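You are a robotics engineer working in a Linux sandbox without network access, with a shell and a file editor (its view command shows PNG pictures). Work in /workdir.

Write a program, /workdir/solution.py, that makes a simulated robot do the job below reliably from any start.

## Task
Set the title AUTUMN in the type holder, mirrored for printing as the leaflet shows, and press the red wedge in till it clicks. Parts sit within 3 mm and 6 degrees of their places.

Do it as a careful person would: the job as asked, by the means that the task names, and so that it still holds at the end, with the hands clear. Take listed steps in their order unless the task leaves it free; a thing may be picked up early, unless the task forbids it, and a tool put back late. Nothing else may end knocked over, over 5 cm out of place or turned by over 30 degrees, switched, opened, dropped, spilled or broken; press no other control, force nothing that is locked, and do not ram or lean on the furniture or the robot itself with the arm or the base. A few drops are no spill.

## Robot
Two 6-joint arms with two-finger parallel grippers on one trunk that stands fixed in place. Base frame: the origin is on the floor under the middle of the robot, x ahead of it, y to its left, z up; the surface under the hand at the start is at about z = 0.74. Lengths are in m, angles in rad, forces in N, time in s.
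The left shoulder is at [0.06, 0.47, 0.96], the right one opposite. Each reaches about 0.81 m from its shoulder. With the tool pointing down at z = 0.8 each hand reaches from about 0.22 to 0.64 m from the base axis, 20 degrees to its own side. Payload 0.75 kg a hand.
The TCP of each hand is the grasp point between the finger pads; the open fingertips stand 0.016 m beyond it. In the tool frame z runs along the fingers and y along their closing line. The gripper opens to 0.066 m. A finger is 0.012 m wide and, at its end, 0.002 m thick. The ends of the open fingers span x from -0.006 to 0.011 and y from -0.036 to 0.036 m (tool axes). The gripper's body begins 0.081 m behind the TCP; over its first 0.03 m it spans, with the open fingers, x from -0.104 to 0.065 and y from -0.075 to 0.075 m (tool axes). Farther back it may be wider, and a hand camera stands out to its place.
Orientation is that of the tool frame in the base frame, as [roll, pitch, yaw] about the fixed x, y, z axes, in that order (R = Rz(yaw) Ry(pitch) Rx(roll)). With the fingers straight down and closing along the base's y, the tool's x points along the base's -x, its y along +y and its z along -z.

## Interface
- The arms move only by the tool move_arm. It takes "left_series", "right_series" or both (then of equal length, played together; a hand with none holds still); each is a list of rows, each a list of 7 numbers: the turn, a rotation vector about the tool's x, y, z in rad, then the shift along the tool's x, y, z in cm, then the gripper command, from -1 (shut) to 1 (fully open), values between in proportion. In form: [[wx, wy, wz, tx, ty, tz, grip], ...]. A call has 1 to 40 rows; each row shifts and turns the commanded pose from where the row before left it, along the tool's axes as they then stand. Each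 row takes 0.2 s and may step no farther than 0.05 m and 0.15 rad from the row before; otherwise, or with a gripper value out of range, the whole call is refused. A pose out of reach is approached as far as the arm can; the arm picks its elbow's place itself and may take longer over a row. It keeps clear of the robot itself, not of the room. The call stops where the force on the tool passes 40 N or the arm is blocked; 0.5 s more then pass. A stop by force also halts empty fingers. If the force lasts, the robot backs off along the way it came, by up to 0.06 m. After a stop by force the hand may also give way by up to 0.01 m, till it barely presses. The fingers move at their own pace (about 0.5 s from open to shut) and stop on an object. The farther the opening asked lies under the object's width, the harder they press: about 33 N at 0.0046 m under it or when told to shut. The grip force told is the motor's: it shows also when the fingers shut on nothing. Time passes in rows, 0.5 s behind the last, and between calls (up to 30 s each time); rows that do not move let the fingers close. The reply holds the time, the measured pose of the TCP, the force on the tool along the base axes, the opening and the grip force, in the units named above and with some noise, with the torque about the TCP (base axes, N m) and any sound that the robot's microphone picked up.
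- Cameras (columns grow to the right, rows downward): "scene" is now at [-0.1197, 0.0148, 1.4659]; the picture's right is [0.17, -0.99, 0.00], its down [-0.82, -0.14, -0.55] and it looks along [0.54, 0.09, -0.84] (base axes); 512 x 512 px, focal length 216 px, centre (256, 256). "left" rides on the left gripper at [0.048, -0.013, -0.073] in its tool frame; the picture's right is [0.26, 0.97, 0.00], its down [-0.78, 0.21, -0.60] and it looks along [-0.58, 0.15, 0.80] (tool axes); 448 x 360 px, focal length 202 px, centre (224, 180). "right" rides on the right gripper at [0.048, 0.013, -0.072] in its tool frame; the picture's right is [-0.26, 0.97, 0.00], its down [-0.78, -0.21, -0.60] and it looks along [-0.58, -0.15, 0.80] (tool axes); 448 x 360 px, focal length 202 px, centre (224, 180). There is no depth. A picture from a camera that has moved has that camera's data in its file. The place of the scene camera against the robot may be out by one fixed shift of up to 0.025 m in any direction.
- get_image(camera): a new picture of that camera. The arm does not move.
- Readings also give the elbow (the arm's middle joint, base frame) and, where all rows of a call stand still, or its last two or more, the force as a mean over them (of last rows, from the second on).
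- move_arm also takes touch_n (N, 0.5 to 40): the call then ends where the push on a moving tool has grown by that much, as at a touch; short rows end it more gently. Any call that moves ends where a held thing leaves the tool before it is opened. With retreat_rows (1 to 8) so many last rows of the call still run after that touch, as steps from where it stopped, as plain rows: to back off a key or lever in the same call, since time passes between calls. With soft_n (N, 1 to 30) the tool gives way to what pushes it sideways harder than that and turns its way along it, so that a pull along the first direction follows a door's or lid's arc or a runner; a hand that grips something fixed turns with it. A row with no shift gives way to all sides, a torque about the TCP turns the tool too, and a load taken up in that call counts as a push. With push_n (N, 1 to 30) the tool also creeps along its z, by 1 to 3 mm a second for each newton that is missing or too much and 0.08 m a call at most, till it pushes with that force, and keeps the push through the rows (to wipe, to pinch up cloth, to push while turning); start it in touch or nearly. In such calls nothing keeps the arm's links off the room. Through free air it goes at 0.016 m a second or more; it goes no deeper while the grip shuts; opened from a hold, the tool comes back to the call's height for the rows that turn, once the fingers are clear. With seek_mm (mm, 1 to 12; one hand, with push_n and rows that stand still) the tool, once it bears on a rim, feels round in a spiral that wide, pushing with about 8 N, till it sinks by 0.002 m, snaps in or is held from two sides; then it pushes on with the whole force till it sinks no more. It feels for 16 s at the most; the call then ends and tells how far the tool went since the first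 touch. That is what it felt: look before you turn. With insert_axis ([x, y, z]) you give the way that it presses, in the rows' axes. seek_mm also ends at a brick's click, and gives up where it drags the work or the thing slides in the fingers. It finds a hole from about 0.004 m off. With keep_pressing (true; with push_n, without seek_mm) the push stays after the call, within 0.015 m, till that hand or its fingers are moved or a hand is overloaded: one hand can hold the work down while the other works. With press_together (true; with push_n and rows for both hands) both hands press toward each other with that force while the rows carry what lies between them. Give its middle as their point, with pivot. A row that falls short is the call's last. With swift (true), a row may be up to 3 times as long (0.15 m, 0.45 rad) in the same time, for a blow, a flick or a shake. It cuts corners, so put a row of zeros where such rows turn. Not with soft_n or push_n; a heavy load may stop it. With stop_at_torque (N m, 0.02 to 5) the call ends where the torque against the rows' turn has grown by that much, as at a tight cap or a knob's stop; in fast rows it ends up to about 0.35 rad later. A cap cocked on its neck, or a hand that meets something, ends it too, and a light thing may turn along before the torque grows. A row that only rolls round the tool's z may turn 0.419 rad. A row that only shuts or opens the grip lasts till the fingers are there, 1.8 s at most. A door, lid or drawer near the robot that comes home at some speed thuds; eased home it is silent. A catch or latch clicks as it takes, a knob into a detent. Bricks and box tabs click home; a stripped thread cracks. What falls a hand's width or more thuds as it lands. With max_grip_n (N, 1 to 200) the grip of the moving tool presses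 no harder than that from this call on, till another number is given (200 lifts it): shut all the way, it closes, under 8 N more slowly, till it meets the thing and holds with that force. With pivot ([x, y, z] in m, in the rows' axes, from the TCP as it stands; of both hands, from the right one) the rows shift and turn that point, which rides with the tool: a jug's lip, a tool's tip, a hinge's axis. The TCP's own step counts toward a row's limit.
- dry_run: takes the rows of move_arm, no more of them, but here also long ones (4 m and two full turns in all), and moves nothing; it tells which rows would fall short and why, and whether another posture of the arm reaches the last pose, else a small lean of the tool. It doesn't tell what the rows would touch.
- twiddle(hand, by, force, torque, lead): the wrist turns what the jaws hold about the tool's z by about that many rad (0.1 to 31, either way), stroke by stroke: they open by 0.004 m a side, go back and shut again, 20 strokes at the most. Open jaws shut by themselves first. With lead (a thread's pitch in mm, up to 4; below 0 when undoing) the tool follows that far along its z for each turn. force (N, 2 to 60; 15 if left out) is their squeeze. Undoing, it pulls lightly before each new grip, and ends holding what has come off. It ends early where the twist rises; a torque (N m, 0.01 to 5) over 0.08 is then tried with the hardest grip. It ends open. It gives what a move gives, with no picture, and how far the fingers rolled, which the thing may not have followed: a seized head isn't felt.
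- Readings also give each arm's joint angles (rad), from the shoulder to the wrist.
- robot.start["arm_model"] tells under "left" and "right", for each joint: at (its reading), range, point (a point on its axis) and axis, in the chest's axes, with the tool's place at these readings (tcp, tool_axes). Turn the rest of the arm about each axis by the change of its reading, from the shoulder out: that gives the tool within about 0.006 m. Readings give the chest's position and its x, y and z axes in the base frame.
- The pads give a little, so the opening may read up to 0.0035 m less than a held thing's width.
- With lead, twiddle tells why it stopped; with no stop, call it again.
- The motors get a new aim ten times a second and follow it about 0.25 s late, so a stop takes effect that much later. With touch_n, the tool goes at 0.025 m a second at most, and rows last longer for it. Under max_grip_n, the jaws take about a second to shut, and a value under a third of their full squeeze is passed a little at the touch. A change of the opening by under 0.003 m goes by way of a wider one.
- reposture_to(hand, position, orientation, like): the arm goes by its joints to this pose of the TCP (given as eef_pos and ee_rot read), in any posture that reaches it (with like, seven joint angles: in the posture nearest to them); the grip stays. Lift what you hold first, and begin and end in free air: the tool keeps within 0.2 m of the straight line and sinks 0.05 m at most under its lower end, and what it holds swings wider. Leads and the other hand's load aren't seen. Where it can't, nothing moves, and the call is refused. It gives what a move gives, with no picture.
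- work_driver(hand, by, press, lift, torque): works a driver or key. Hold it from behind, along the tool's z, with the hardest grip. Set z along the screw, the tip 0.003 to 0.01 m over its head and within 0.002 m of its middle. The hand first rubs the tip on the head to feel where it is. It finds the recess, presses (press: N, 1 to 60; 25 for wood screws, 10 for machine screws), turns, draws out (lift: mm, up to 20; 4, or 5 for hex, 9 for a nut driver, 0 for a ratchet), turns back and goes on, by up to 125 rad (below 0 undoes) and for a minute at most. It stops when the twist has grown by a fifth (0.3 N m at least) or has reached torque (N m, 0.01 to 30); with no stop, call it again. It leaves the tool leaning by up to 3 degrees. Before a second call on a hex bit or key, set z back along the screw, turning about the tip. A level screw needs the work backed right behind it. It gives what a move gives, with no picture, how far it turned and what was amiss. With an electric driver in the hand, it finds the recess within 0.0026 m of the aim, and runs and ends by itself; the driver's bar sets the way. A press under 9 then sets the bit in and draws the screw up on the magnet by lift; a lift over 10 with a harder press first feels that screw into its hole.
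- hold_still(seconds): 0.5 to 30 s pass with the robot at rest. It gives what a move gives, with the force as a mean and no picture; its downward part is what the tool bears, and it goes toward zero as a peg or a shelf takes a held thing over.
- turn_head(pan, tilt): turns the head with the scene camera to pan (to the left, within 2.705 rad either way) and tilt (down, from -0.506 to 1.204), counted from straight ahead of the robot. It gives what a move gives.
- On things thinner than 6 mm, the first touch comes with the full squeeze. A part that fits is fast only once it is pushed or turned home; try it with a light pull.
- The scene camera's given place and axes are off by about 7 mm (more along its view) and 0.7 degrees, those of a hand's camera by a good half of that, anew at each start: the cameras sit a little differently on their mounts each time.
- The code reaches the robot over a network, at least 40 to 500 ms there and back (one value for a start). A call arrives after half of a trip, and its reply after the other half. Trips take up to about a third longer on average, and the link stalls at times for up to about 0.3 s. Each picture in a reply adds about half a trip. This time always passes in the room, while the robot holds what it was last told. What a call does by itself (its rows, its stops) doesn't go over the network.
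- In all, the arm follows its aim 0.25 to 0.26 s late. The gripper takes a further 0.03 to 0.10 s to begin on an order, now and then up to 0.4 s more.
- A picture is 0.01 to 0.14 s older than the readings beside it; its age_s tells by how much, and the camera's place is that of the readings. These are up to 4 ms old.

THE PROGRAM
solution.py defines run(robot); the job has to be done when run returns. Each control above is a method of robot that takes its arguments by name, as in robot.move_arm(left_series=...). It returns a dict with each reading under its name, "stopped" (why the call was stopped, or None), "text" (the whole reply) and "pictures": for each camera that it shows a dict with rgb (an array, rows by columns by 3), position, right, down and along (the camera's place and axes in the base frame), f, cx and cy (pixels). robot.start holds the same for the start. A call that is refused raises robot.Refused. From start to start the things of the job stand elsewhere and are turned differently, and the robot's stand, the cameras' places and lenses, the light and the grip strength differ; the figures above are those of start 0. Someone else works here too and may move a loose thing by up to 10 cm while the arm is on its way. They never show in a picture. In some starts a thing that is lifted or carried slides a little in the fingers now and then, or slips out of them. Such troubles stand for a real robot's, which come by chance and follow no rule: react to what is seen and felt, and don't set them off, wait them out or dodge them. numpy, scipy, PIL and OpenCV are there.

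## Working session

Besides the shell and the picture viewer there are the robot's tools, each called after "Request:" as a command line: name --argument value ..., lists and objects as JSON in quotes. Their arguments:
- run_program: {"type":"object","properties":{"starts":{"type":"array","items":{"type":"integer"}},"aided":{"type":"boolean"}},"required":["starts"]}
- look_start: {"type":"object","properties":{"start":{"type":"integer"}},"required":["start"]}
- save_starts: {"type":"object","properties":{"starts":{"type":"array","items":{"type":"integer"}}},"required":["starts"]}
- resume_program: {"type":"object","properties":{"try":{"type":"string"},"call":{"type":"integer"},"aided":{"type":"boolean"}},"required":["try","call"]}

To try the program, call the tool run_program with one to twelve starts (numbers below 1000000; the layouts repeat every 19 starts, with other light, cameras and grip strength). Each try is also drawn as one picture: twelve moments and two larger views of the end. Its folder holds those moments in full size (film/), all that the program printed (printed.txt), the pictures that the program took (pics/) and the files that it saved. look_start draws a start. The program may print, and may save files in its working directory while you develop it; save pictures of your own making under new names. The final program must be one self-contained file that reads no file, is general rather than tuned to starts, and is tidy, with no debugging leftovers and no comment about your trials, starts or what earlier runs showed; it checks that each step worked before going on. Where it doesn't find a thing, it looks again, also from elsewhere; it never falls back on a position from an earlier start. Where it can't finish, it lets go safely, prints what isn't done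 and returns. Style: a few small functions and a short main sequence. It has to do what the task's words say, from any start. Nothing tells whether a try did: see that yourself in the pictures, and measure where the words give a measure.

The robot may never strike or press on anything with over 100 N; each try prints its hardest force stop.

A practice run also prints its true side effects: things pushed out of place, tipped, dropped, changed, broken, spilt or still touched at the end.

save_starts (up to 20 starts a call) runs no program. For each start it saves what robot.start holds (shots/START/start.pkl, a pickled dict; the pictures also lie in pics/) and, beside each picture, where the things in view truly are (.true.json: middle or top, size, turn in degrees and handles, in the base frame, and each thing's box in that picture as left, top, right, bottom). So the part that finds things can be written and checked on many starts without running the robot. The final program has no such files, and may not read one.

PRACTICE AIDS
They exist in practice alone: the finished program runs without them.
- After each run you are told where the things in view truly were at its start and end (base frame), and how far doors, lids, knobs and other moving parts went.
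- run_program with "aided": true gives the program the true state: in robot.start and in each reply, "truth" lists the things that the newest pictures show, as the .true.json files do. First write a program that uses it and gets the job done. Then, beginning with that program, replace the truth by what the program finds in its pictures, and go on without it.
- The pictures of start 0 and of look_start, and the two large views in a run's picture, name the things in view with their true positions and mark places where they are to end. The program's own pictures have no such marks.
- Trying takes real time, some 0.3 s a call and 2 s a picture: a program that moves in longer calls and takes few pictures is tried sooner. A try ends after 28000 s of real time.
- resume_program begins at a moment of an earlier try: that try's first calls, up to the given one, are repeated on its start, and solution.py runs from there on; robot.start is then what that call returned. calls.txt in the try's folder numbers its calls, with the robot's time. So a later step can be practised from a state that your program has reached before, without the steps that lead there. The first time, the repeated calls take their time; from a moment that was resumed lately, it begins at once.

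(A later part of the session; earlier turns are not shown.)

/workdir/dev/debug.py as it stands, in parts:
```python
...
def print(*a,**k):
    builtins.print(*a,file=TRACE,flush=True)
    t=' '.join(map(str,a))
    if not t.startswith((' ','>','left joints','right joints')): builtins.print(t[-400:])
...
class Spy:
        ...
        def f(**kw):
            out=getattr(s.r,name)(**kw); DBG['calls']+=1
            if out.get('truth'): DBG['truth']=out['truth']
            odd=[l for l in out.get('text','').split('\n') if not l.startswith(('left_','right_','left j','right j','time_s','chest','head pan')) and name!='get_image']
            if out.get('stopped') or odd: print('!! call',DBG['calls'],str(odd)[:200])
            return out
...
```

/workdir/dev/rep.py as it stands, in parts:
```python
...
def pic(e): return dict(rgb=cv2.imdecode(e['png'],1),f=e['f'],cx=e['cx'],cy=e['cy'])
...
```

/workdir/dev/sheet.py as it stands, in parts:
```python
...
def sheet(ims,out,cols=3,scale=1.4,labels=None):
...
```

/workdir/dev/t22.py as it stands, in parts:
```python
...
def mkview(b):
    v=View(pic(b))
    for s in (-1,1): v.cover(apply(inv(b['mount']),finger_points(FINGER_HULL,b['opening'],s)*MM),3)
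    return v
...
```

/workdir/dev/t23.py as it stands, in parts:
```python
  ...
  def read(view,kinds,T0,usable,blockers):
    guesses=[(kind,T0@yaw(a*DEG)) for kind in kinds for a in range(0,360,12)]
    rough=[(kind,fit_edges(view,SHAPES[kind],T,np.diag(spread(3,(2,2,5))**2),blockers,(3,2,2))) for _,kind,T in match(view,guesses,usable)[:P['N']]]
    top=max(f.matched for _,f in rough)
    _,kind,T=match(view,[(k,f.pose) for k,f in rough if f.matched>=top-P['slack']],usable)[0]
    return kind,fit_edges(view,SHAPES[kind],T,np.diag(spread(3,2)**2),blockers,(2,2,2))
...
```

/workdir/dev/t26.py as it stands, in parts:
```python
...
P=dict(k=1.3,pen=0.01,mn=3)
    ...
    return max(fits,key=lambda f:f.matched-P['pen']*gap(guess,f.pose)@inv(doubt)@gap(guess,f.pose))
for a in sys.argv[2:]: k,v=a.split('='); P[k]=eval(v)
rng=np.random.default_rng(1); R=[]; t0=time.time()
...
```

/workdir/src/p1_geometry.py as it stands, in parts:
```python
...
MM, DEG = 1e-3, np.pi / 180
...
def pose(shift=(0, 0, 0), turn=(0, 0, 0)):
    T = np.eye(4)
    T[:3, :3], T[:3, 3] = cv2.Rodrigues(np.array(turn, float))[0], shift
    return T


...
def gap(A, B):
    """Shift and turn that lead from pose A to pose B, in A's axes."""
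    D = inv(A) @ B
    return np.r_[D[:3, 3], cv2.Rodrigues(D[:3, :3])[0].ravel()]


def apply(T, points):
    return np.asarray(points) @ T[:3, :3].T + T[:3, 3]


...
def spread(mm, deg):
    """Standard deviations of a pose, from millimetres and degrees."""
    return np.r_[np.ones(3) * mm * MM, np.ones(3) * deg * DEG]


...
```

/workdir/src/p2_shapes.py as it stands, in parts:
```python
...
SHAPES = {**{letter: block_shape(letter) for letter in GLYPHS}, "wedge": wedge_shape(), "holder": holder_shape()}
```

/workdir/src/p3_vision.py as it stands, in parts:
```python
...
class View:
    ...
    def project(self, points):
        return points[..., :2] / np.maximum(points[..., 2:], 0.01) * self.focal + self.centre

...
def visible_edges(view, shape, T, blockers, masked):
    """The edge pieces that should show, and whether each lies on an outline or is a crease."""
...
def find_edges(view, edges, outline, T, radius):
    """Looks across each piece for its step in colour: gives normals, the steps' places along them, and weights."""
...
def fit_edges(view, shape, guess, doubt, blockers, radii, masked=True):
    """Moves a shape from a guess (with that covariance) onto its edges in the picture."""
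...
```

```bash
cd /workdir; python - <<'EOF'
s=open('dev/t26.py').read()
s=s.replace("for a in sys.argv[2:]",'''def coord(view,shape,guess,doubt,blockers,masked=True):
    doubt=doubt+np.diag(spread(0.7,0.5)**2); sigma=np.sqrt(np.diag(doubt))
    fit=lambda start: fit_edges(view,shape,start,doubt,blockers,P.get('r',(5,4,3,2,2)),masked)
    score=lambda f: f.matched-P['pen']*gap(guess,f.pose)@inv(doubt)@gap(guess,f.pose)
    best=fit(guess)
    for axis in P.get('ax',(1,0)):
        if best.count<15 or best.matched>0.8 and sigma[axis]<1.2*MM: continue
        middle=best.pose@pose(np.eye(3)[axis]*gap(best.pose,guess)[axis])
        best=max([best]+[fit(middle@pose(np.eye(3)[axis]*k*max(P['k']*sigma[axis],P['mn']*MM))) for k in (-2,-1,1,2)],key=score)
    return best
for a in sys.argv[2:]''')
open('dev/t26.py','w').write(s)
EOF
export OMP_NUM_THREADS=1; python dev/t26.py coord k=1.1 mn=2 > /tmp/a.txt & python dev/t26.py coord k=1.1 mn=2 pen=0.004 "r=(4,3,2,2)" show=1 >/tmp/b.txt; wait; cat /tmp/a.txt /tmp/b.txt
```

```text
['coord', 'k=1.1', 'mn=2'] 0.07s each
holder 422 missed 13 wrong 35
wedge 14 missed 0 wrong 1
block 418 missed 5 wrong 0
['coord', 'k=1.1', 'mn=2', 'pen=0.004', 'r=(4,3,2,2)', 'show=1'] 0.07s each
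holder 422 missed 11 wrong 45
wedge 14 missed 0 wrong 1
block 418 missed 4 wrong 3
holder 015_start1 10 [-10.3   0.3  -0.6] 0.91 0.91 61
holder 015_start1 16 [-4.1  0.9  3.8] 0.60 0.93 49
holder 015_start1 28 [ 5.1 -0.8 -5.8] 0.83 0.93 53
holder 015_start1 30 [-3.7 -0.2  0.4] 0.91 0.90 56
holder 015_start1 33 [0.2 3.5 0. ] 0.91 0.84 32
holder 015_start12 1 [-4.6  2.2 -2.7] 0.97 0.94 138
holder 015_start12 85 [ 0.4  0.7 -4.2] 1.00 0.90 35
holder 015_start12 85 [-3.  -0.6  4.3] 0.84 0.90 30
holder 015_start6 1 [-0.3 -6.1 -2.2] 0.62 0.96 193
holder 015_start6 9 [-13.7  -0.2  -0.5] 0.65 0.86 201
holder 015_start6 11 [-0.5 -0.3  9. ] 0.78 0.75 225
holder 015_start6 45 [-7.5 -3.1 -5.8] 0.71 0.76 63
M 015_start6 62 [-4.1 -0.3 -0.7] 0.64 0.96 53
wedge 015_start6 62 [2.  1.4 4.6] 0.95 0.64 22
holder 017_start1 3 [-0.   3.1  0.5] 0.81 0.98 141
holder 017_start1 15 [ 7.4  1.1 -5.7] 0.66 0.86 72
holder 017_start1 15 [-3.3 -0.9  4.9] 0.66 0.86 65
holder 017_start1 47 [-2.9 -0.  -0.3] 0.93 0.71 118
holder 017_start1 47 [-2.7  0.3  0.7] 0.87 0.71 107
holder 017_start1 50 [-11.5  -3.2  -2. ] 0.64 0.96 59
holder 017_start1 60 [4.5 0.5 0.1] 0.73 0.71 99
holder 017_start1 77 [-0.3  0.9  3.8] 0.78 0.62 217
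holder 017_start1 77 [-0.2  0.9  4.3] 0.77 0.62 214
holder 017_start11 18 [ 0.3 -2.4 11.4] 0.72 0.93 140
holder 017_start11 34 [-3.6 -0.8  5.8] 0.72 0.88 135
T 017_start11 43 [ 1.7 -1.9 -3.3] 0.65 0.85 49
holder 017_start11 58 [-2.8  0.7 -5.3] 0.84 0.95 103
T 017_start11 70 [ 8.5  6.3 -3.9] 0.80 0.81 41
holder 017_start12 10 [ 4.5  0.  -0.1] 0.84 0.83 66
holder 017_start12 26 [0.4 2.1 1. ] 0.88 0.61 112
holder 017_start12 26 [-1.9  1.8  0.6] 0.86 0.61 97
holder 017_start14 7 [ 1.1 -6.9 -1.4] 0.81 0.93 48
holder 017_start14 17 [ 0.8 -0.5  3.2] 0.93 0.88 65
holder 017_start14 19 [3.2 0.2 0.4] 0.74 0.68 130
holder 017_start14 19 [3.2 0.2 0.4] 0.70 0.68 125
holder 017_start14 27 [-1.6  1.1 -3.4] 0.73 0.83 84
holder 017_start14 27 [-6.1 -3.5 -2.7] 0.74 0.83 55
holder 017_start14 73 [-1.8 -8.1 -7.4] 0.86 0.93 56
holder 017_start14 75 [12.1 -0.9  3. ] 0.84 0.95 27
holder 017_start2 2 [ 0.9 -5.2 -3.1] 0.82 0.83 215
holder 017_start2 20 [ 3.  -0.   0.4] 0.87 0.69 167
holder 017_start2 20 [3.  0.  0.5] 0.88 0.69 169
holder 017_start2 87 [-0.5  5.1  0.3] 0.92 0.78 60
holder 017_start5 8 [-8.3  0.1 -0. ] 0.83 0.63 96
holder 017_start5 8 [-8.1 -0.2 -0.7] 0.85 0.63 96
holder 017_start5 12 [ 1.1 -3.8 -3.7] 0.78 0.82 27
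holder 017_start5 32 [-0.6 -8.7  0.6] 0.83 0.91 145
holder 017_start5 39 [ 3.3  1.9 -2.2] 0.88 0.89 146
holder 017_start5 71 [-4.6  1.8  7.5] 0.61 0.90 66
```

```bash
cd /workdir; cat > dev/t27.py <<'EOF'
exec(open('/workdir/dev/t22.py').read())
ims=[]
for a in sys.argv[1:]:
    run,n,dx=a.split(':'); b=[b for b in B if b['run']==run and b['n']==int(n)][0]; v=mkview(b); C=inv(b['cam'])
    T=[T for k,T in b['things'] if k=='holder'][0]; bl=[(SHAPES[k2],C@T2) for k2,T2 in b['things']+b['held'] if T2 is not T]; S=SHAPES['holder']
    for d in (0,float(dx)):
        f=fit_edges(v,S,C@T@pose((d*MM,0,0)),np.diag(spread(1,0.6)**2),bl,(3,2,2,2)); s=4
        o=cv2.resize((255*(pic(b)['rgb']/255.)**0.6).astype(np.uint8),None,fx=s,fy=s,interpolation=cv2.INTER_CUBIC)
        ed,ol=visible_edges(v,S,f.pose,bl,True); nm,pl,wt=find_edges(v,ed,ol,f.pose,2); px=v.project(apply(f.pose,ed[:,:2].mean(1))); ok=(wt>0)&(abs(pl-(px*nm).sum(1))<0.9)
        for p,g in zip(px,ok): cv2.circle(o,tuple(int(x) for x in ((p+.5)*s-.5)*16),32,(0,255,0) if g else (255,0,255),-1,cv2.LINE_AA,4)
        c=(np.median(px,0)*s).astype(int); c=np.clip(c,[450,400],[448*s-450,360*s-400]); ims.append(o[c[1]-400:c[1]+400,c[0]-450:c[0]+450]); print(a,d,f.matched,gap(C@T,f.pose)[:3]/MM)
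sheet(ims,'a.png',2,1.0)
EOF
python dev/t27.py 017_start2:20:3 017_start1:47:-3
```

```text
017_start2:20:3 0 0.6884307854268357 [-0.215  0.304 -0.087]
017_start2:20:3 3.0 0.8500876176239517 [2.804 0.105 0.41 ]
017_start1:47:-3 0 0.7091444762555368 [-0.176 -0.015 -0.169]
017_start1:47:-3 -3.0 0.934708919487304 [-2.986  0.008 -0.09 ]
```

View /workdir/pics/a.png

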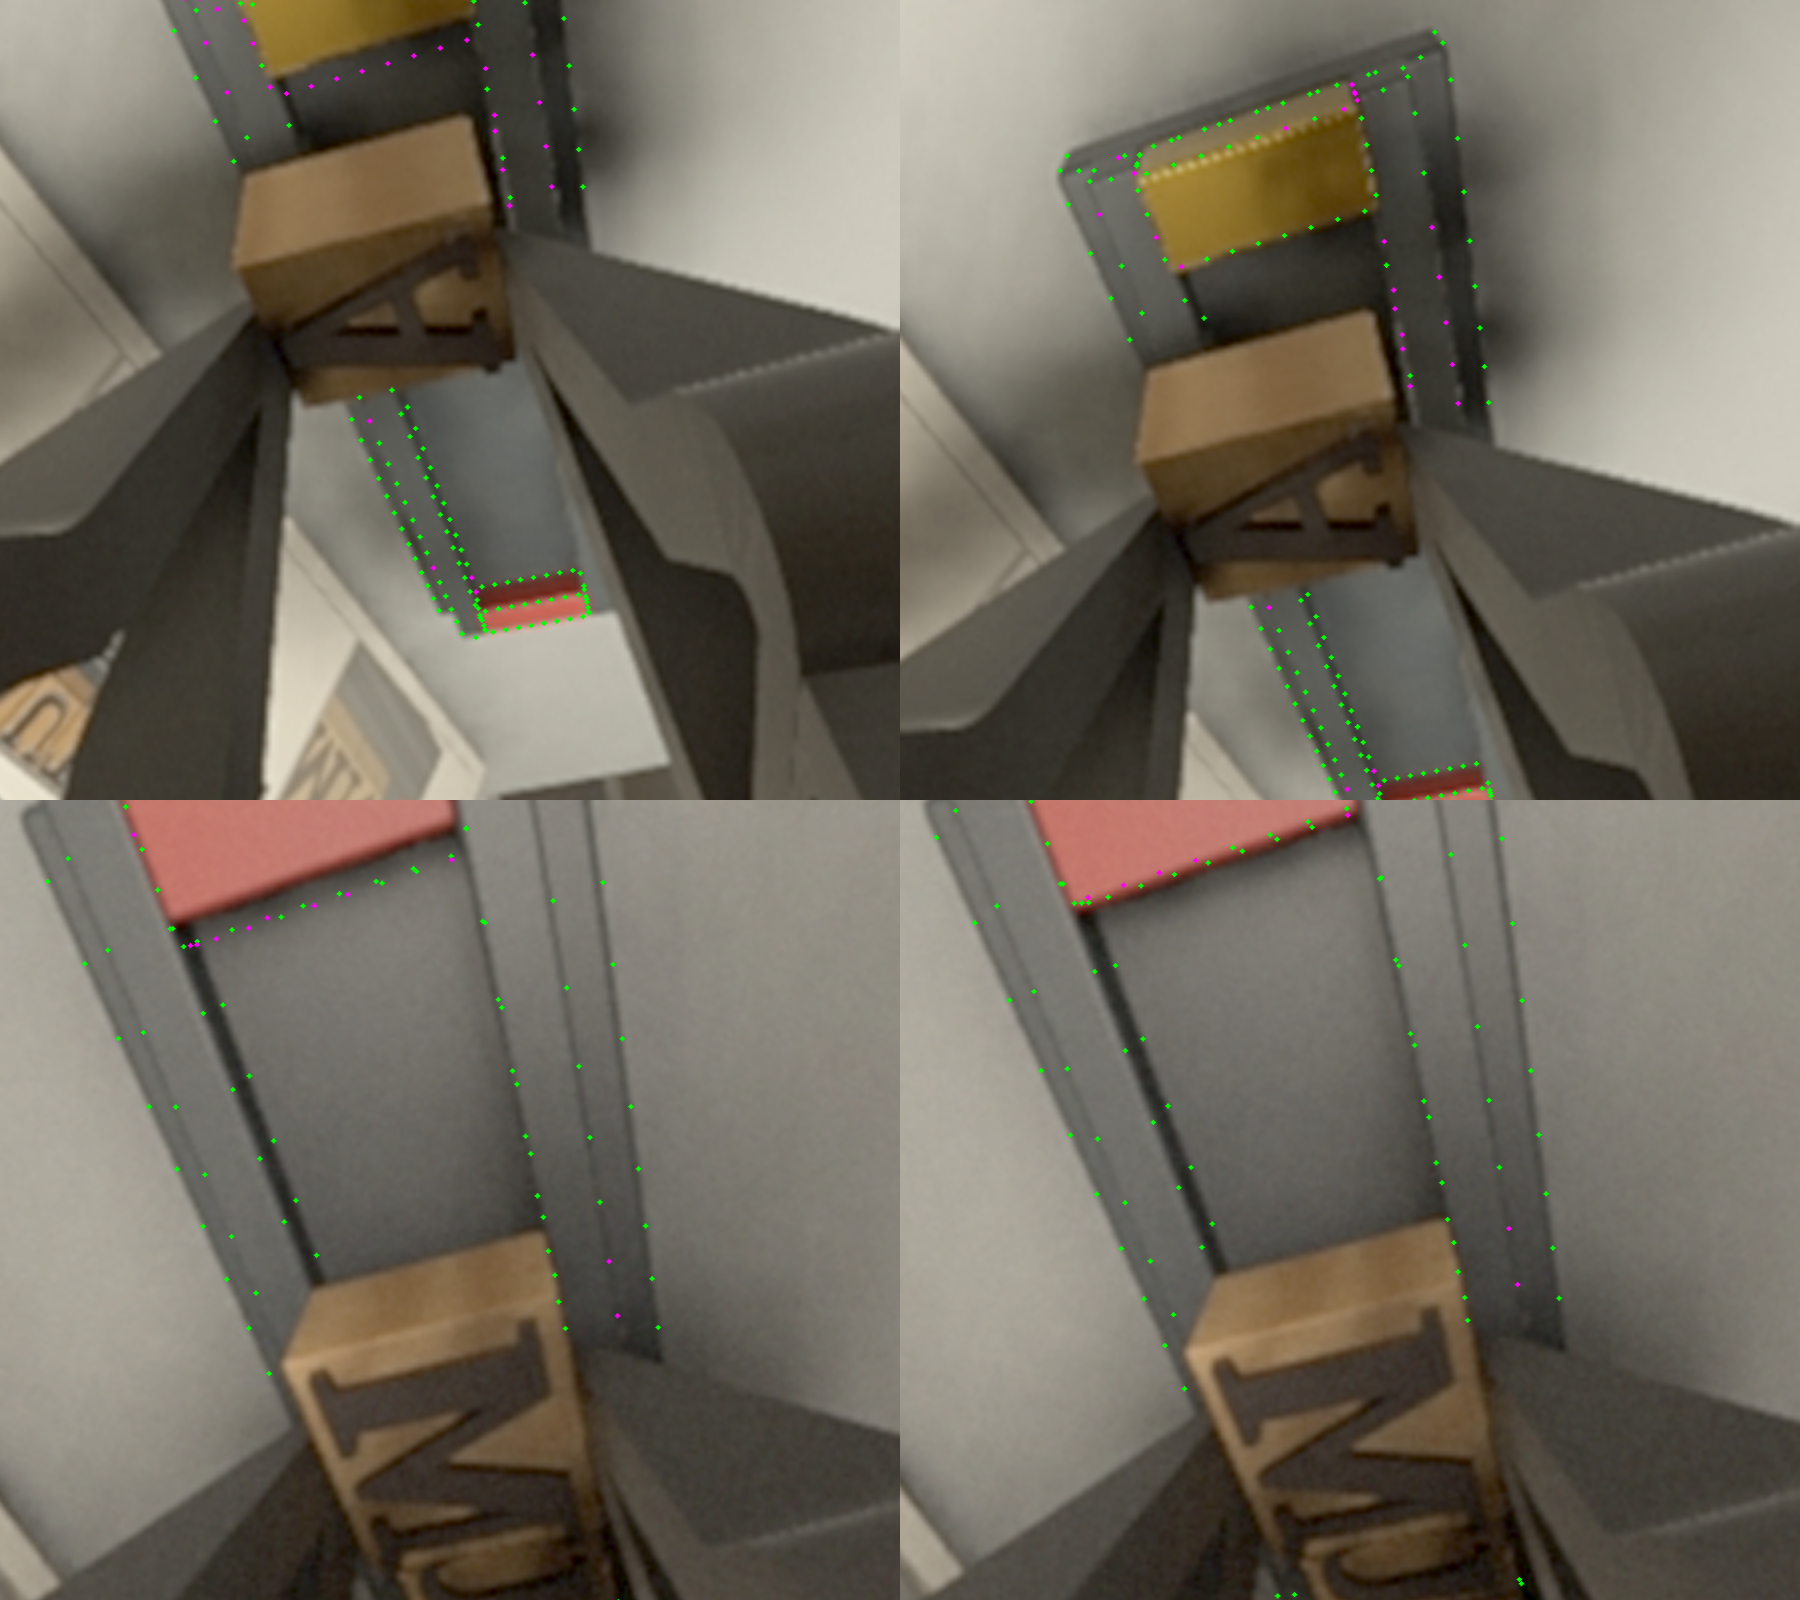

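```bash
cd /workdir; wc -l src/*.py; cat src/p1*.py src/p2*.py src/p3*.py
```

```text
   85 src/p1_geometry.py
   96 src/p2_shapes.py
  189 src/p3_vision.py
   80 src/p4_belief.py
  133 src/p5_arm.py
  185 src/p6_world.py
   99 src/p7_room.py
  112 src/p8_moves.py
  249 src/p9_work.py
 1228 total
"""Sets the title AUTUMN, mirrored, in the type holder and presses the wedge in till it clicks.

The hand cameras measure every thing by its edges, and one Kalman filter keeps the things' poses
together with the errors of the arms' readings. Poses are 4 x 4 matrices, in metres and radians.
"""
import copy
import itertools
from collections import namedtuple

import cv2
import numpy as np
from numpy.linalg import inv, norm
from scipy.spatial.transform import Rotation

MM, DEG = 1e-3, np.pi / 180
TABLE = 0.74
TITLE = "AUTUMN"


# ---------------------------------------------------------------- geometry

def pose(shift=(0, 0, 0), turn=(0, 0, 0)):
    T = np.eye(4)
    T[:3, :3], T[:3, 3] = cv2.Rodrigues(np.array(turn, float))[0], shift
    return T


def roll(angle):
    return pose(turn=(angle, 0, 0))


def pitch(angle):
    return pose(turn=(0, angle, 0))


def yaw(angle):
    return pose(turn=(0, 0, angle))


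def gap(A, B):
    """Shift and turn that lead from pose A to pose B, in A's axes."""
    D = inv(A) @ B
    return np.r_[D[:3, 3], cv2.Rodrigues(D[:3, :3])[0].ravel()]


def apply(T, points):
    return np.asarray(points) @ T[:3, :3].T + T[:3, 3]


def grid(*axes):
    return np.stack(np.meshgrid(*axes, indexing="ij"), -1).reshape(-1, len(axes)).astype(float)


def spread(mm, deg):
    """Standard deviations of a pose, from millimetres and degrees."""
    return np.r_[np.ones(3) * mm * MM, np.ones(3) * deg * DEG]


# ---------------------------------------------------------------- the arms' kinematics

SIGN = {"left": -1, "right": 1}
UPPER_ARM, FOREARM, HAND, CRANK = 0.30594, 0.3, 0.1998, 0.1974


def shoulder(side):
    return np.array([0.06, -0.47 * SIGN[side], 0.96])


def forward(side, q):
    s = SIGN[side]
    elbow = pose(shoulder(side), (0, 0, s * q[0])) @ pitch(q[1] + CRANK) @ pose((0, 0, UPPER_ARM), (0, q[2] - CRANK, 0))
    return elbow @ pose((0, 0, FOREARM), (0, 0, s * q[3])) @ pitch(q[4]) @ pose((0, 0, HAND), (0, 0, s * q[5]))


def inverse(side, T):
    """Joint angles for a tool pose; the elbow comes out straight where the pose is too far."""
    s, wrist = SIGN[side], T[:3, 3] - HAND * T[:3, 2] - shoulder(side)
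    bend = np.arccos(np.clip((wrist @ wrist - UPPER_ARM ** 2 - FOREARM ** 2) / (2 * UPPER_ARM * FOREARM), -1, 1))
    swing = np.arctan2(wrist[1], wrist[0])
    lift = np.arccos(wrist[2] / norm(wrist)) - np.arctan2(FOREARM * np.sin(bend), UPPER_ARM + FOREARM * np.cos(bend))
    W = (yaw(swing) @ pitch(lift + bend)).T @ T
    return np.array([s * swing, lift - CRANK, bend + CRANK, s * np.arctan2(W[1, 2], W[0, 2]),
                     np.arccos(np.clip(W[2, 2], -1, 1)), s * np.arctan2(W[2, 1], -W[2, 0])])


# ---------------------------------------------------------------- shapes (given in mm)

WIDTH = dict(A=25, U=23, T=21, M=31, N=27, W=35, V=19, wedge=14)
DEPTH, BODY, TYPE_HIGH = 30, 21, 23
LEDGE, FLOOR, RAIL_TOP, RAIL_IN, RAIL_OUT, STOP, END = 14, 15, 23.3, 15.9, 23.1, 83.7, 97
WEDGE_PROFILE = [-4.4, 0, 4.4, 0, 7, 6, 7, 19.5, -7, 19.5, -7, 6]
GLYPHS = dict(
    A=[[-2, 12.6, 1.8, 12.6, 9.6, -10.5, 11.4, -10.7, 11.4, -12.5, 4.6, -12.5, 4.6, -10.7, 6.9, -10.3, 5, -4.2, -2.2, -4.2,
        -3.9, -10.3, -1.4, -10.7, -1.4, -12.5, -10.6, -12.5, -10.6, -10.7, -8.7, -10.2], [1.3, 7.2, -1.2, -1.9, 4.1, -1.9]],
    U=[[-10, 12.5, -3, 12.5, -3, 10.6, -5.2, 10.2, -5.2, -5, -3.8, -8, -1, -9.2, 2, -8, 3.3, -5, 3.3, 10.2, 0.6, 10.6, 0.6, 12.5,
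        10.3, 12.5, 10.3, 10.6, 8.4, 10.2, 8.4, -5, 6.5, -9.7, 3.5, -11.9, 0, -12.5, -3.5, -11.7, -6, -9.3, -7.5, -5, -7.5, 10.2, -10, 10.6]],
    T=[[-9.2, 12.5, 9.2, 12.5, 9.2, 5.2, 7.4, 5.2, 6.6, 9.7, 2.4, 9.7, 2.4, -10.1, 5.3, -10.6, 5.3, -12.5, -5.3, -12.5, -5.3, -10.6,
        -2.4, -10.1, -2.4, 9.7, -6.6, 9.7, -7.4, 5.2, -9.2, 5.2]],
    M=[[-14.2, 12.5, -6, 12.5, 0.2, -2.5, 5.7, 12.5, 14, 12.5, 14, 10.6, 11.2, 10, 11.2, -10, 14, -10.6, 14, -12.5, 6, -12.5, 6, -10.6,
        8.8, -10, 8.8, 6, 2, -12.5, 0.3, -12.5, -6.4, 5.8, -6.4, -10, -3.5, -10.6, -3.5, -12.5, -14.2, -12.5, -14.2, -10.6, -11.7, -10,
        -11.7, 10, -14.2, 10.6]],
    N=[[-12, 12.5, -3.5, 12.5, -3.5, 10.6, -6.3, 10, -6.3, -1.7, 4.5, 12.5, 12.2, 12.5, 12.2, 10.6, 9.1, 10, 9.1, -10, 12.2, -10.6,
        12.2, -12.5, 3.7, -12.5, 3.7, -10.6, 6.4, -10, 6.3, 6.2, -6.3, -12.5, -8.9, -12.5, -8.9, 10, -12, 10.6]],
    W=[[-16.1, 12.5, -8.4, 12.5, -8.4, 10.6, -11.2, 10, -7.9, -2, -2.9, 10.4, -0.6, 10.4, 4.7, -2, 8.8, 10, 6.2, 10.6, 6.2, 12.5,
        16.1, 12.5, 16.1, 10.6, 14.2, 10, 7.2, -12.5, 4.8, -12.5, -0.4, 1.8, -5.4, -12.5, -7.8, -12.5, -14, 10, -16.1, 10.6]],
    V=[[-8, 12.5, -3.4, 12.5, -3.4, 10.6, -4.5, 10, -1.2, -3, 2.5, 10, 1.2, 10.6, 1.2, 12.5, 8, 12.5, 8, 10.6, 6.8, 10, 0.9, -12.5,
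        -0.9, -12.5, -6.7, 10, -8, 10.6]])

# Mixes of red, green and blue that are greater inside an outline than outside; GREY: either way.
WARM, RED, INK, DARK, GREY = (0.7, 0, -0.7), (0.4, -0.8, 0.4), (-0.7, 0, 0.7), (-0.08, -0.08, -0.08), (0, 0, 0)

# edges: per short piece its two ends, the normals of its two faces and its tint. solids: boxes that hide things.
Shape = namedtuple("Shape", "edges solids corners glyph")


def edge(a, b, normal, other_normal, tint, length=4):
    ends = np.linspace(a, b, int(np.ceil(norm(np.subtract(b, a)) / length)) + 1) * MM
    return [(p, q, normal, other_normal, tint) for p, q in zip(ends, ends[1:])]


def prism(outline, low, high, tint, length=4):
    """Edge pieces of an upright prism whose outline runs clockwise."""
    points, pieces = np.reshape(outline, (-1, 2)).astype(float), []
    normals = [np.array([a[1] - b[1], b[0] - a[0], 0]) / norm(b - a) for a, b in zip(points, np.roll(points, -1, 0))]
    for i, (a, b) in enumerate(zip(points, np.roll(points, -1, 0))):
        if norm(b - a) > 2:
            pieces += edge([*a, high], [*b, high], normals[i], (0, 0, 1), tint, length)
            pieces += edge([*a, low], [*b, low], normals[i], (0, 0, -1), tint, length)
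        if high - low > 5:
            pieces += edge([*a, low], [*a, high], normals[i], normals[i - 1], tint, length)
    return pieces


def box(x, y, z, tint, length=4):
    return prism([x[0], y[0], x[0], y[1], x[1], y[1], x[1], y[0]], *z, tint, length)


def block_shape(letter):
    body = ((-WIDTH[letter] / 2, WIDTH[letter] / 2), (-DEPTH / 2, DEPTH / 2), (0, BODY))
    edges = box(*body, WARM) + [piece for line in GLYPHS[letter] for piece in prism(line, BODY, TYPE_HIGH, INK)]
    glyph = [[np.c_[np.reshape(line, (-1, 2)), np.full(len(line) // 2, z)] * MM for line in GLYPHS[letter]] for z in (BODY, TYPE_HIGH)]
    return Shape(np.array(edges), np.array([body]) * MM, grid(*body) * MM, glyph)


def wedge_shape():
    profile = np.reshape(WEDGE_PROFILE, (-1, 2))[::-1]
    edges = np.array(prism(profile, -14.5, 14.5, RED))
    edges[:, :4] = apply(roll(np.pi / 2), edges[:, :4])
    corners = np.array([(x, y, z) for x, z in profile for y in (-14.5, 14.5)])
    return Shape(edges, np.array([((-7, 7), (-14.5, 14.5), (0, 19.5))]) * MM, corners * MM, [])


def holder_shape():
    parts = [((-END, END), (-29.6, 29.6), (0, LEDGE), GREY), ((STOP, END), (-RAIL_IN, RAIL_IN), (LEDGE, 26), WARM),
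             ((-END, END), (RAIL_IN, RAIL_OUT), (LEDGE, RAIL_TOP), GREY), ((-END, -STOP), (-RAIL_IN, RAIL_IN), (LEDGE, 22.4), RED),
             ((-END, END), (-RAIL_OUT, -RAIL_IN), (LEDGE, RAIL_TOP), GREY)]
    edges = np.array([piece for part in parts for piece in box(*part, 8 if part[3] is GREY else 4)])
    off_table = edges[:, :2, 2].max(1) > 0
    return Shape(edges[off_table], np.array([part[:3] for part in parts]) * MM, grid((-END, END), (-30, 30), (0, 27)) * MM, [])


FINGER_BACK, FINGER_FRONT = ((-2.9, 0.1, 15), (-18.9, 4.5, -30)), ((7, 3.2, 15), (12.7, 14.3, -12))


def finger_points(points, opening, sign):
    """Points of one finger, given outward from its pad, in the tool's frame (mm)."""
    return (np.array(points, float) + (0, opening / MM / 2, 0)) * (1, sign, 1)


def fingers_shape(opening):
    """The lines where the fingers stand out against the table, as the hand's camera sees them."""
    edges = []
    for s in (-1, 1):
        for line, outward in ((FINGER_BACK, (0, -s, 0)), (FINGER_FRONT, (0, 0.3 * s, 1)), (((-1.4, 0, 16), (5.5, 0, 16)), (0, -s, 1))):
            edges += edge(*finger_points(line, opening, s), outward, (0, 0, 0), DARK)
    return Shape(np.array(edges), [], None, [])


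SHAPES = {**{letter: block_shape(letter) for letter in GLYPHS}, "wedge": wedge_shape(), "holder": holder_shape()}


# ---------------------------------------------------------------- measuring in one picture

Fit = namedtuple("Fit", "pose rows misses matched count")
WINDOW, PLAY = 48, 8


class View:
    """A hand camera's picture, balanced to grey, with its colour classes. Poses here are in the camera's frame."""

    def __init__(self, picture):
        rgb = picture["rgb"].astype(np.float32)
        pixels = rgb.reshape(-1, 3)[::7] + 1
        pale = pixels[np.ptp(pixels, axis=1) < 0.25 * pixels.max(1)]
        pale = pale[pale.sum(1) >= 0.6 * np.percentile(pale.sum(1), 95)]
        self.rgb = rgb / np.median(pale / pale.mean(1, keepdims=True), axis=0) * (160 / np.median(pale))
        self.rgb = self.rgb.astype(np.float32)
        self.focal, self.centre = picture["f"], np.array([picture["cx"], picture["cy"]]) - 0.5
        r, g, b = cv2.GaussianBlur(self.rgb, (0, 0), 0.6).transpose(2, 0, 1)
        self.warmth, self.redness = (r - b) / (r + 15), (r - 2 * g + b) / (r + 15)
        self.free = np.ones(rgb.shape[:2], np.uint8)
        relief = cv2.morphologyEx(g, cv2.MORPH_GRADIENT, np.ones((3, 3)))
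        self.plain = (self.warmth < 0.16) & (g > 75) & (relief < 16)

    @property
    def bare(self):
        """The pixels that show an even, pale surface."""
        return self.plain * self.free

    def project(self, points):
        return points[..., :2] / np.maximum(points[..., 2:], 0.01) * self.focal + self.centre

    def sample(self, image, pixels):
        """Values of an image at these pixels, zero outside it."""
        u, v = np.round(pixels).astype(int).T
        inside = (u > 2) & (v > 2) & (u < image.shape[1] - 3) & (v < image.shape[0] - 3)
        return image[v * inside, u * inside] * inside

    def cover(self, points, margin):
        """Rules out the pixels behind the hull of these points."""
        hull = cv2.convexHull(np.round(self.project(points)).astype(np.int32))
        cv2.fillConvexPoly(self.free, hull, 0)
        cv2.polylines(self.free, [hull], True, 0, 2 * margin + 1)


def hidden(points, blockers):
    """Which points lie behind one of the (shape, pose) pairs."""
    behind = np.zeros(len(points), bool)
    for shape, T in blockers:
        eye, local = inv(T)[:3, 3], apply(inv(T), points)
        for solid in shape.solids:
            passes = (solid + (0.1 * MM, -0.1 * MM) - local[..., None]) / (eye - local + 1e-12)[..., None]
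            behind |= np.maximum(passes.min(2).max(1), 0) < np.minimum(passes.max(2).min(1), 1)
    return behind


def visible_edges(view, shape, T, blockers, masked):
    """The edge pieces that should show, and whether each lies on an outline or is a crease."""
    edges = shape.edges
    middle = edges[:, :2].mean(1)
    front = np.einsum("nfk,nk->nf", edges[:, 2:4], inv(T)[:3, 3] - middle) > 0
    outline = (front[:, 0] != front[:, 1]) | ~edges[:, 3].any(1)
    keep = outline | (front.all(1) & (edges[:, 4, 0] >= 0))
    ends = apply(T, edges[:, :2])
    pixels = view.project(ends)
    keep &= (ends[..., 2].min(1) > 0.025) & (norm(pixels[:, 0] - pixels[:, 1], axis=1) > 1.2)
    keep &= view.sample(view.free if masked else np.ones_like(view.free), pixels.mean(1)) > 0
    keep[keep] = ~hidden(ends[keep].reshape(-1, 3), blockers + [(shape, T)]).reshape(-1, 2).any(1)
    return edges[keep], outline[keep]


def find_edges(view, edges, outline, T, radius):
    """Looks across each piece for its step in colour: gives normals, the steps' places along them, and weights."""
    ends = view.project(apply(T, edges[:, :2]))
    along, middle = ends[:, 1] - ends[:, 0], ends.mean(1)
    normal = along[:, ::-1] * (1, -1) / norm(along, axis=1, keepdims=True)
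    outside = view.project(apply(T, edges[:, :2].mean(1) + MM * edges[:, 2:4].sum(1))) - middle
    normal *= np.where((outside * normal).sum(1, keepdims=True) < 0, -1, 1)
    offsets = np.arange(-2 * radius - 3, 2 * radius + 4) / 2
    xy = middle[:, None, None] + normal[:, None, None] * offsets[:, None, None] + along[:, None, None] * np.linspace(-0.35, 0.35, 4)[:, None]
    strip = cv2.remap(view.rgb, xy.reshape(len(edges), -1, 2).astype(np.float32), None, cv2.INTER_CUBIC, borderMode=cv2.BORDER_REPLICATE)
    profile = strip.reshape(len(edges), len(offsets), -1, 3).mean(2)
    fall = profile[:, :-2] - profile[:, 2:]
    signed = outline & edges[:, 4].any(1)
    contrast, coloured = np.abs(fall.mean(2)), edges[:, 4].sum(1, keepdims=True) > -0.1
    step = np.where(signed[:, None], np.einsum("nok,nk->no", fall, edges[:, 4]) + 0.3 * contrast * coloured, contrast)
    before, here, after = step[:, :-2], step[:, 1:-1], step[:, 2:]
    merit = np.minimum(here, 25) * (here >= before) * (here > after) * np.exp(-(offsets[2:-2] / radius) ** 2)
    best = np.arange(len(edges)), merit.argmax(1)
    offset = offsets[2:-2][best[1]] + 0.25 * (before - after)[best] / np.minimum((before - 2 * here + after)[best], -1e-6)
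    weight = np.minimum(here[best] / 12, 1) * (merit[best] > 2) * np.where(outline | ~edges[:, 4].any(1), 1, 0.4)
    return normal, (middle * normal).sum(1) + np.where(weight > 0, offset, 0), weight


def fit_edges(view, shape, guess, doubt, blockers, radii, masked=True):
    """Moves a shape from a guess (with that covariance) onto its edges in the picture."""
    T, stiffness = guess, inv(doubt)
    edges, outline = visible_edges(view, shape, T, blockers, masked)
    for n, radius in enumerate(radii):
        if n == len(radii) - 2:
            edges, outline = visible_edges(view, shape, T, blockers, masked)
        if len(edges) < 8:
            return Fit(guess, None, None, 0, 0)
        normal, place, weight = find_edges(view, edges, outline, T, radius)
        middle = edges[:, :2].mean(1)
        for scale in (radius / 2, radius / 3, radius / 4):
            points = apply(T, middle)
            miss = place - (view.project(points) * normal).sum(1)
            pull = np.c_[normal, -(normal * points[:, :2]).sum(1) / points[:, 2]] * view.focal / points[:, 2:] @ T[:3, :3]
            trust = weight / np.sqrt(1 + (miss / scale) ** 2) / (0.3 + scale)
            rows, misses = np.c_[pull, np.cross(middle, pull)] * trust[:, None], miss * trust
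            change = np.linalg.solve(rows.T @ rows + stiffness, rows.T @ misses - stiffness @ gap(guess, T))
            T = T @ pose(change[:3], change[3:])
    Q, R = np.linalg.qr(rows)
    # Edges along a direction say nothing of a slip that way, so x and y count alike in the share that is matched.
    sharp = outline | ~edges[:, 4].any(1)
    say = (pull[:, :2] ** 2 / np.square(pull).sum(1, keepdims=True) + 0.02) * sharp[:, None]
    matched = ((weight > 0) & (np.abs(miss) < 0.9)) @ say / (say.sum(0) + 1e-9)
    return Fit(T, R, Q.T @ (misses - rows @ change), matched.mean(), sharp.sum())


def best_fit(view, shape, guess, doubt, blockers, masked=True):
    """Fits from the guess and, unless that is plainly right, from beside it: parallel edges can mislead."""
    doubt, fits = doubt + np.diag(spread(0.7, 0.5) ** 2), []
    for shift in ((0, 0), (0, 3), (0, -3), (3, 0), (-3, 0)):
        fits.append(fit_edges(view, shape, guess @ pose((shift[0] * MM, shift[1] * MM, 0)), doubt, blockers, (5, 4, 3, 2, 2), masked))
        if fits[-1].matched > 0.8 or fits[0].count < 15:
            break
    return max(fits, key=lambda fit: fit.matched)


def tint_of(view, kind):
    return view.redness if kind == "wedge" else view.warmth * (view.redness < 0.3)


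def evidence(tint, faintest=0.4):
    """From +1 where a pixel has a part's tint to -1 where it hasn't, measured against the strongest tint nearby."""
    return np.clip((tint / np.maximum(cv2.dilate(tint, np.ones((7, 7))), faintest) - 0.5) * 4, -1, 1)


def sketch(shape, T, to_window):
    """For each pixel of a small window, its shares of the part's sides, its top and its letter."""
    def pixels(points):
        return np.round((to_window(apply(T, points)) * 3 + 1) * 16).astype(np.int32)

    canvas = np.zeros((3 * WINDOW, 3 * WINDOW, 3), np.uint8)
    cv2.fillConvexPoly(canvas, cv2.convexHull(pixels(shape.corners)), (255, 0, 0), shift=4)
    cv2.fillConvexPoly(canvas, cv2.convexHull(pixels(shape.corners[shape.corners[:, 2] > 0.015])), (0, 255, 0), shift=4)
    for layer in shape.glyph:
        cv2.fillPoly(canvas, [pixels(line) for line in layer], (0, 0, 255), shift=4)
    return cv2.resize(canvas, (WINDOW, WINDOW), interpolation=cv2.INTER_AREA).astype(np.float32) / 255


def match_sketches(view, guesses, usable):
    """Slides each (kind, pose) guess over one spot of the picture: gives (gain, kind, pose), the best first."""
    kind, T = guesses[0]
    centre = apply(T, SHAPES[kind].corners.mean(0))
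    zoom = WINDOW / 0.054 * centre[2] ** 2 / view.focal / norm(centre)
    corner = view.project(centre) * zoom - WINDOW / 2
    shift = np.float32([[zoom, 0, PLAY - corner[0]], [0, zoom, PLAY - corner[1]]])
    tint, red, weight = (cv2.warpAffine(image.astype(np.float32), shift, (WINDOW + 2 * PLAY,) * 2)
                         for image in (tint_of(view, kind), view.rgb[..., 0], usable))
    colour = evidence(tint, 0.3)
    light = np.clip((red / np.percentile(np.r_[red[colour * weight > 0], 1], 85) - 0.7) / 0.15, -1, 1)
    ink = -light * np.where(light < 0, 1, np.maximum(colour, 0.3))
    seen = np.dstack([colour, np.minimum(colour, light), ink]).astype(np.float32) * weight[..., None]
    found = []
    for kind, T in guesses:
        drawn = sketch(SHAPES[kind], T, lambda points: view.project(points) * zoom - corner)
        _, gain, _, best = cv2.minMaxLoc(cv2.matchTemplate(seen, drawn, cv2.TM_CCORR))
        found.append((gain, kind, pose(np.r_[np.subtract(best, PLAY) / zoom * centre[2] / view.focal, 0]) @ T))
    return sorted(found, key=lambda entry: -entry[0])


def read_off(view, guesses, usable, blockers):
    """Picks, of many (kind, pose) guesses for one spot, the one that both colours and edges bear out. Gives its kind and fit."""
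    rough = [(kind, fit_edges(view, SHAPES[kind], T, np.diag(spread(3, (2, 2, 5)) ** 2), blockers, (3, 2, 2)))
             for _, kind, T in match_sketches(view, guesses, usable)[:5]]
    enough = max(fit.matched for _, fit in rough) - 0.1
    _, kind, T = match_sketches(view, [(kind, fit.pose) for kind, fit in rough if fit.matched >= enough], usable)[0]
    return kind, fit_edges(view, SHAPES[kind], T, np.diag(spread(3, 2) ** 2), blockers, (2, 2, 2))


def blobs(mask, smallest=25):
    """Middles and areas of the patches of a mask."""
    mask = cv2.morphologyEx(mask.astype(np.uint8), cv2.MORPH_CLOSE, np.ones((3, 3)))
    _, _, stats, middles = cv2.connectedComponentsWithStats(mask)
    return [(middle, area) for middle, area in zip(middles[1:], stats[1:, 4]) if area >= smallest]
```

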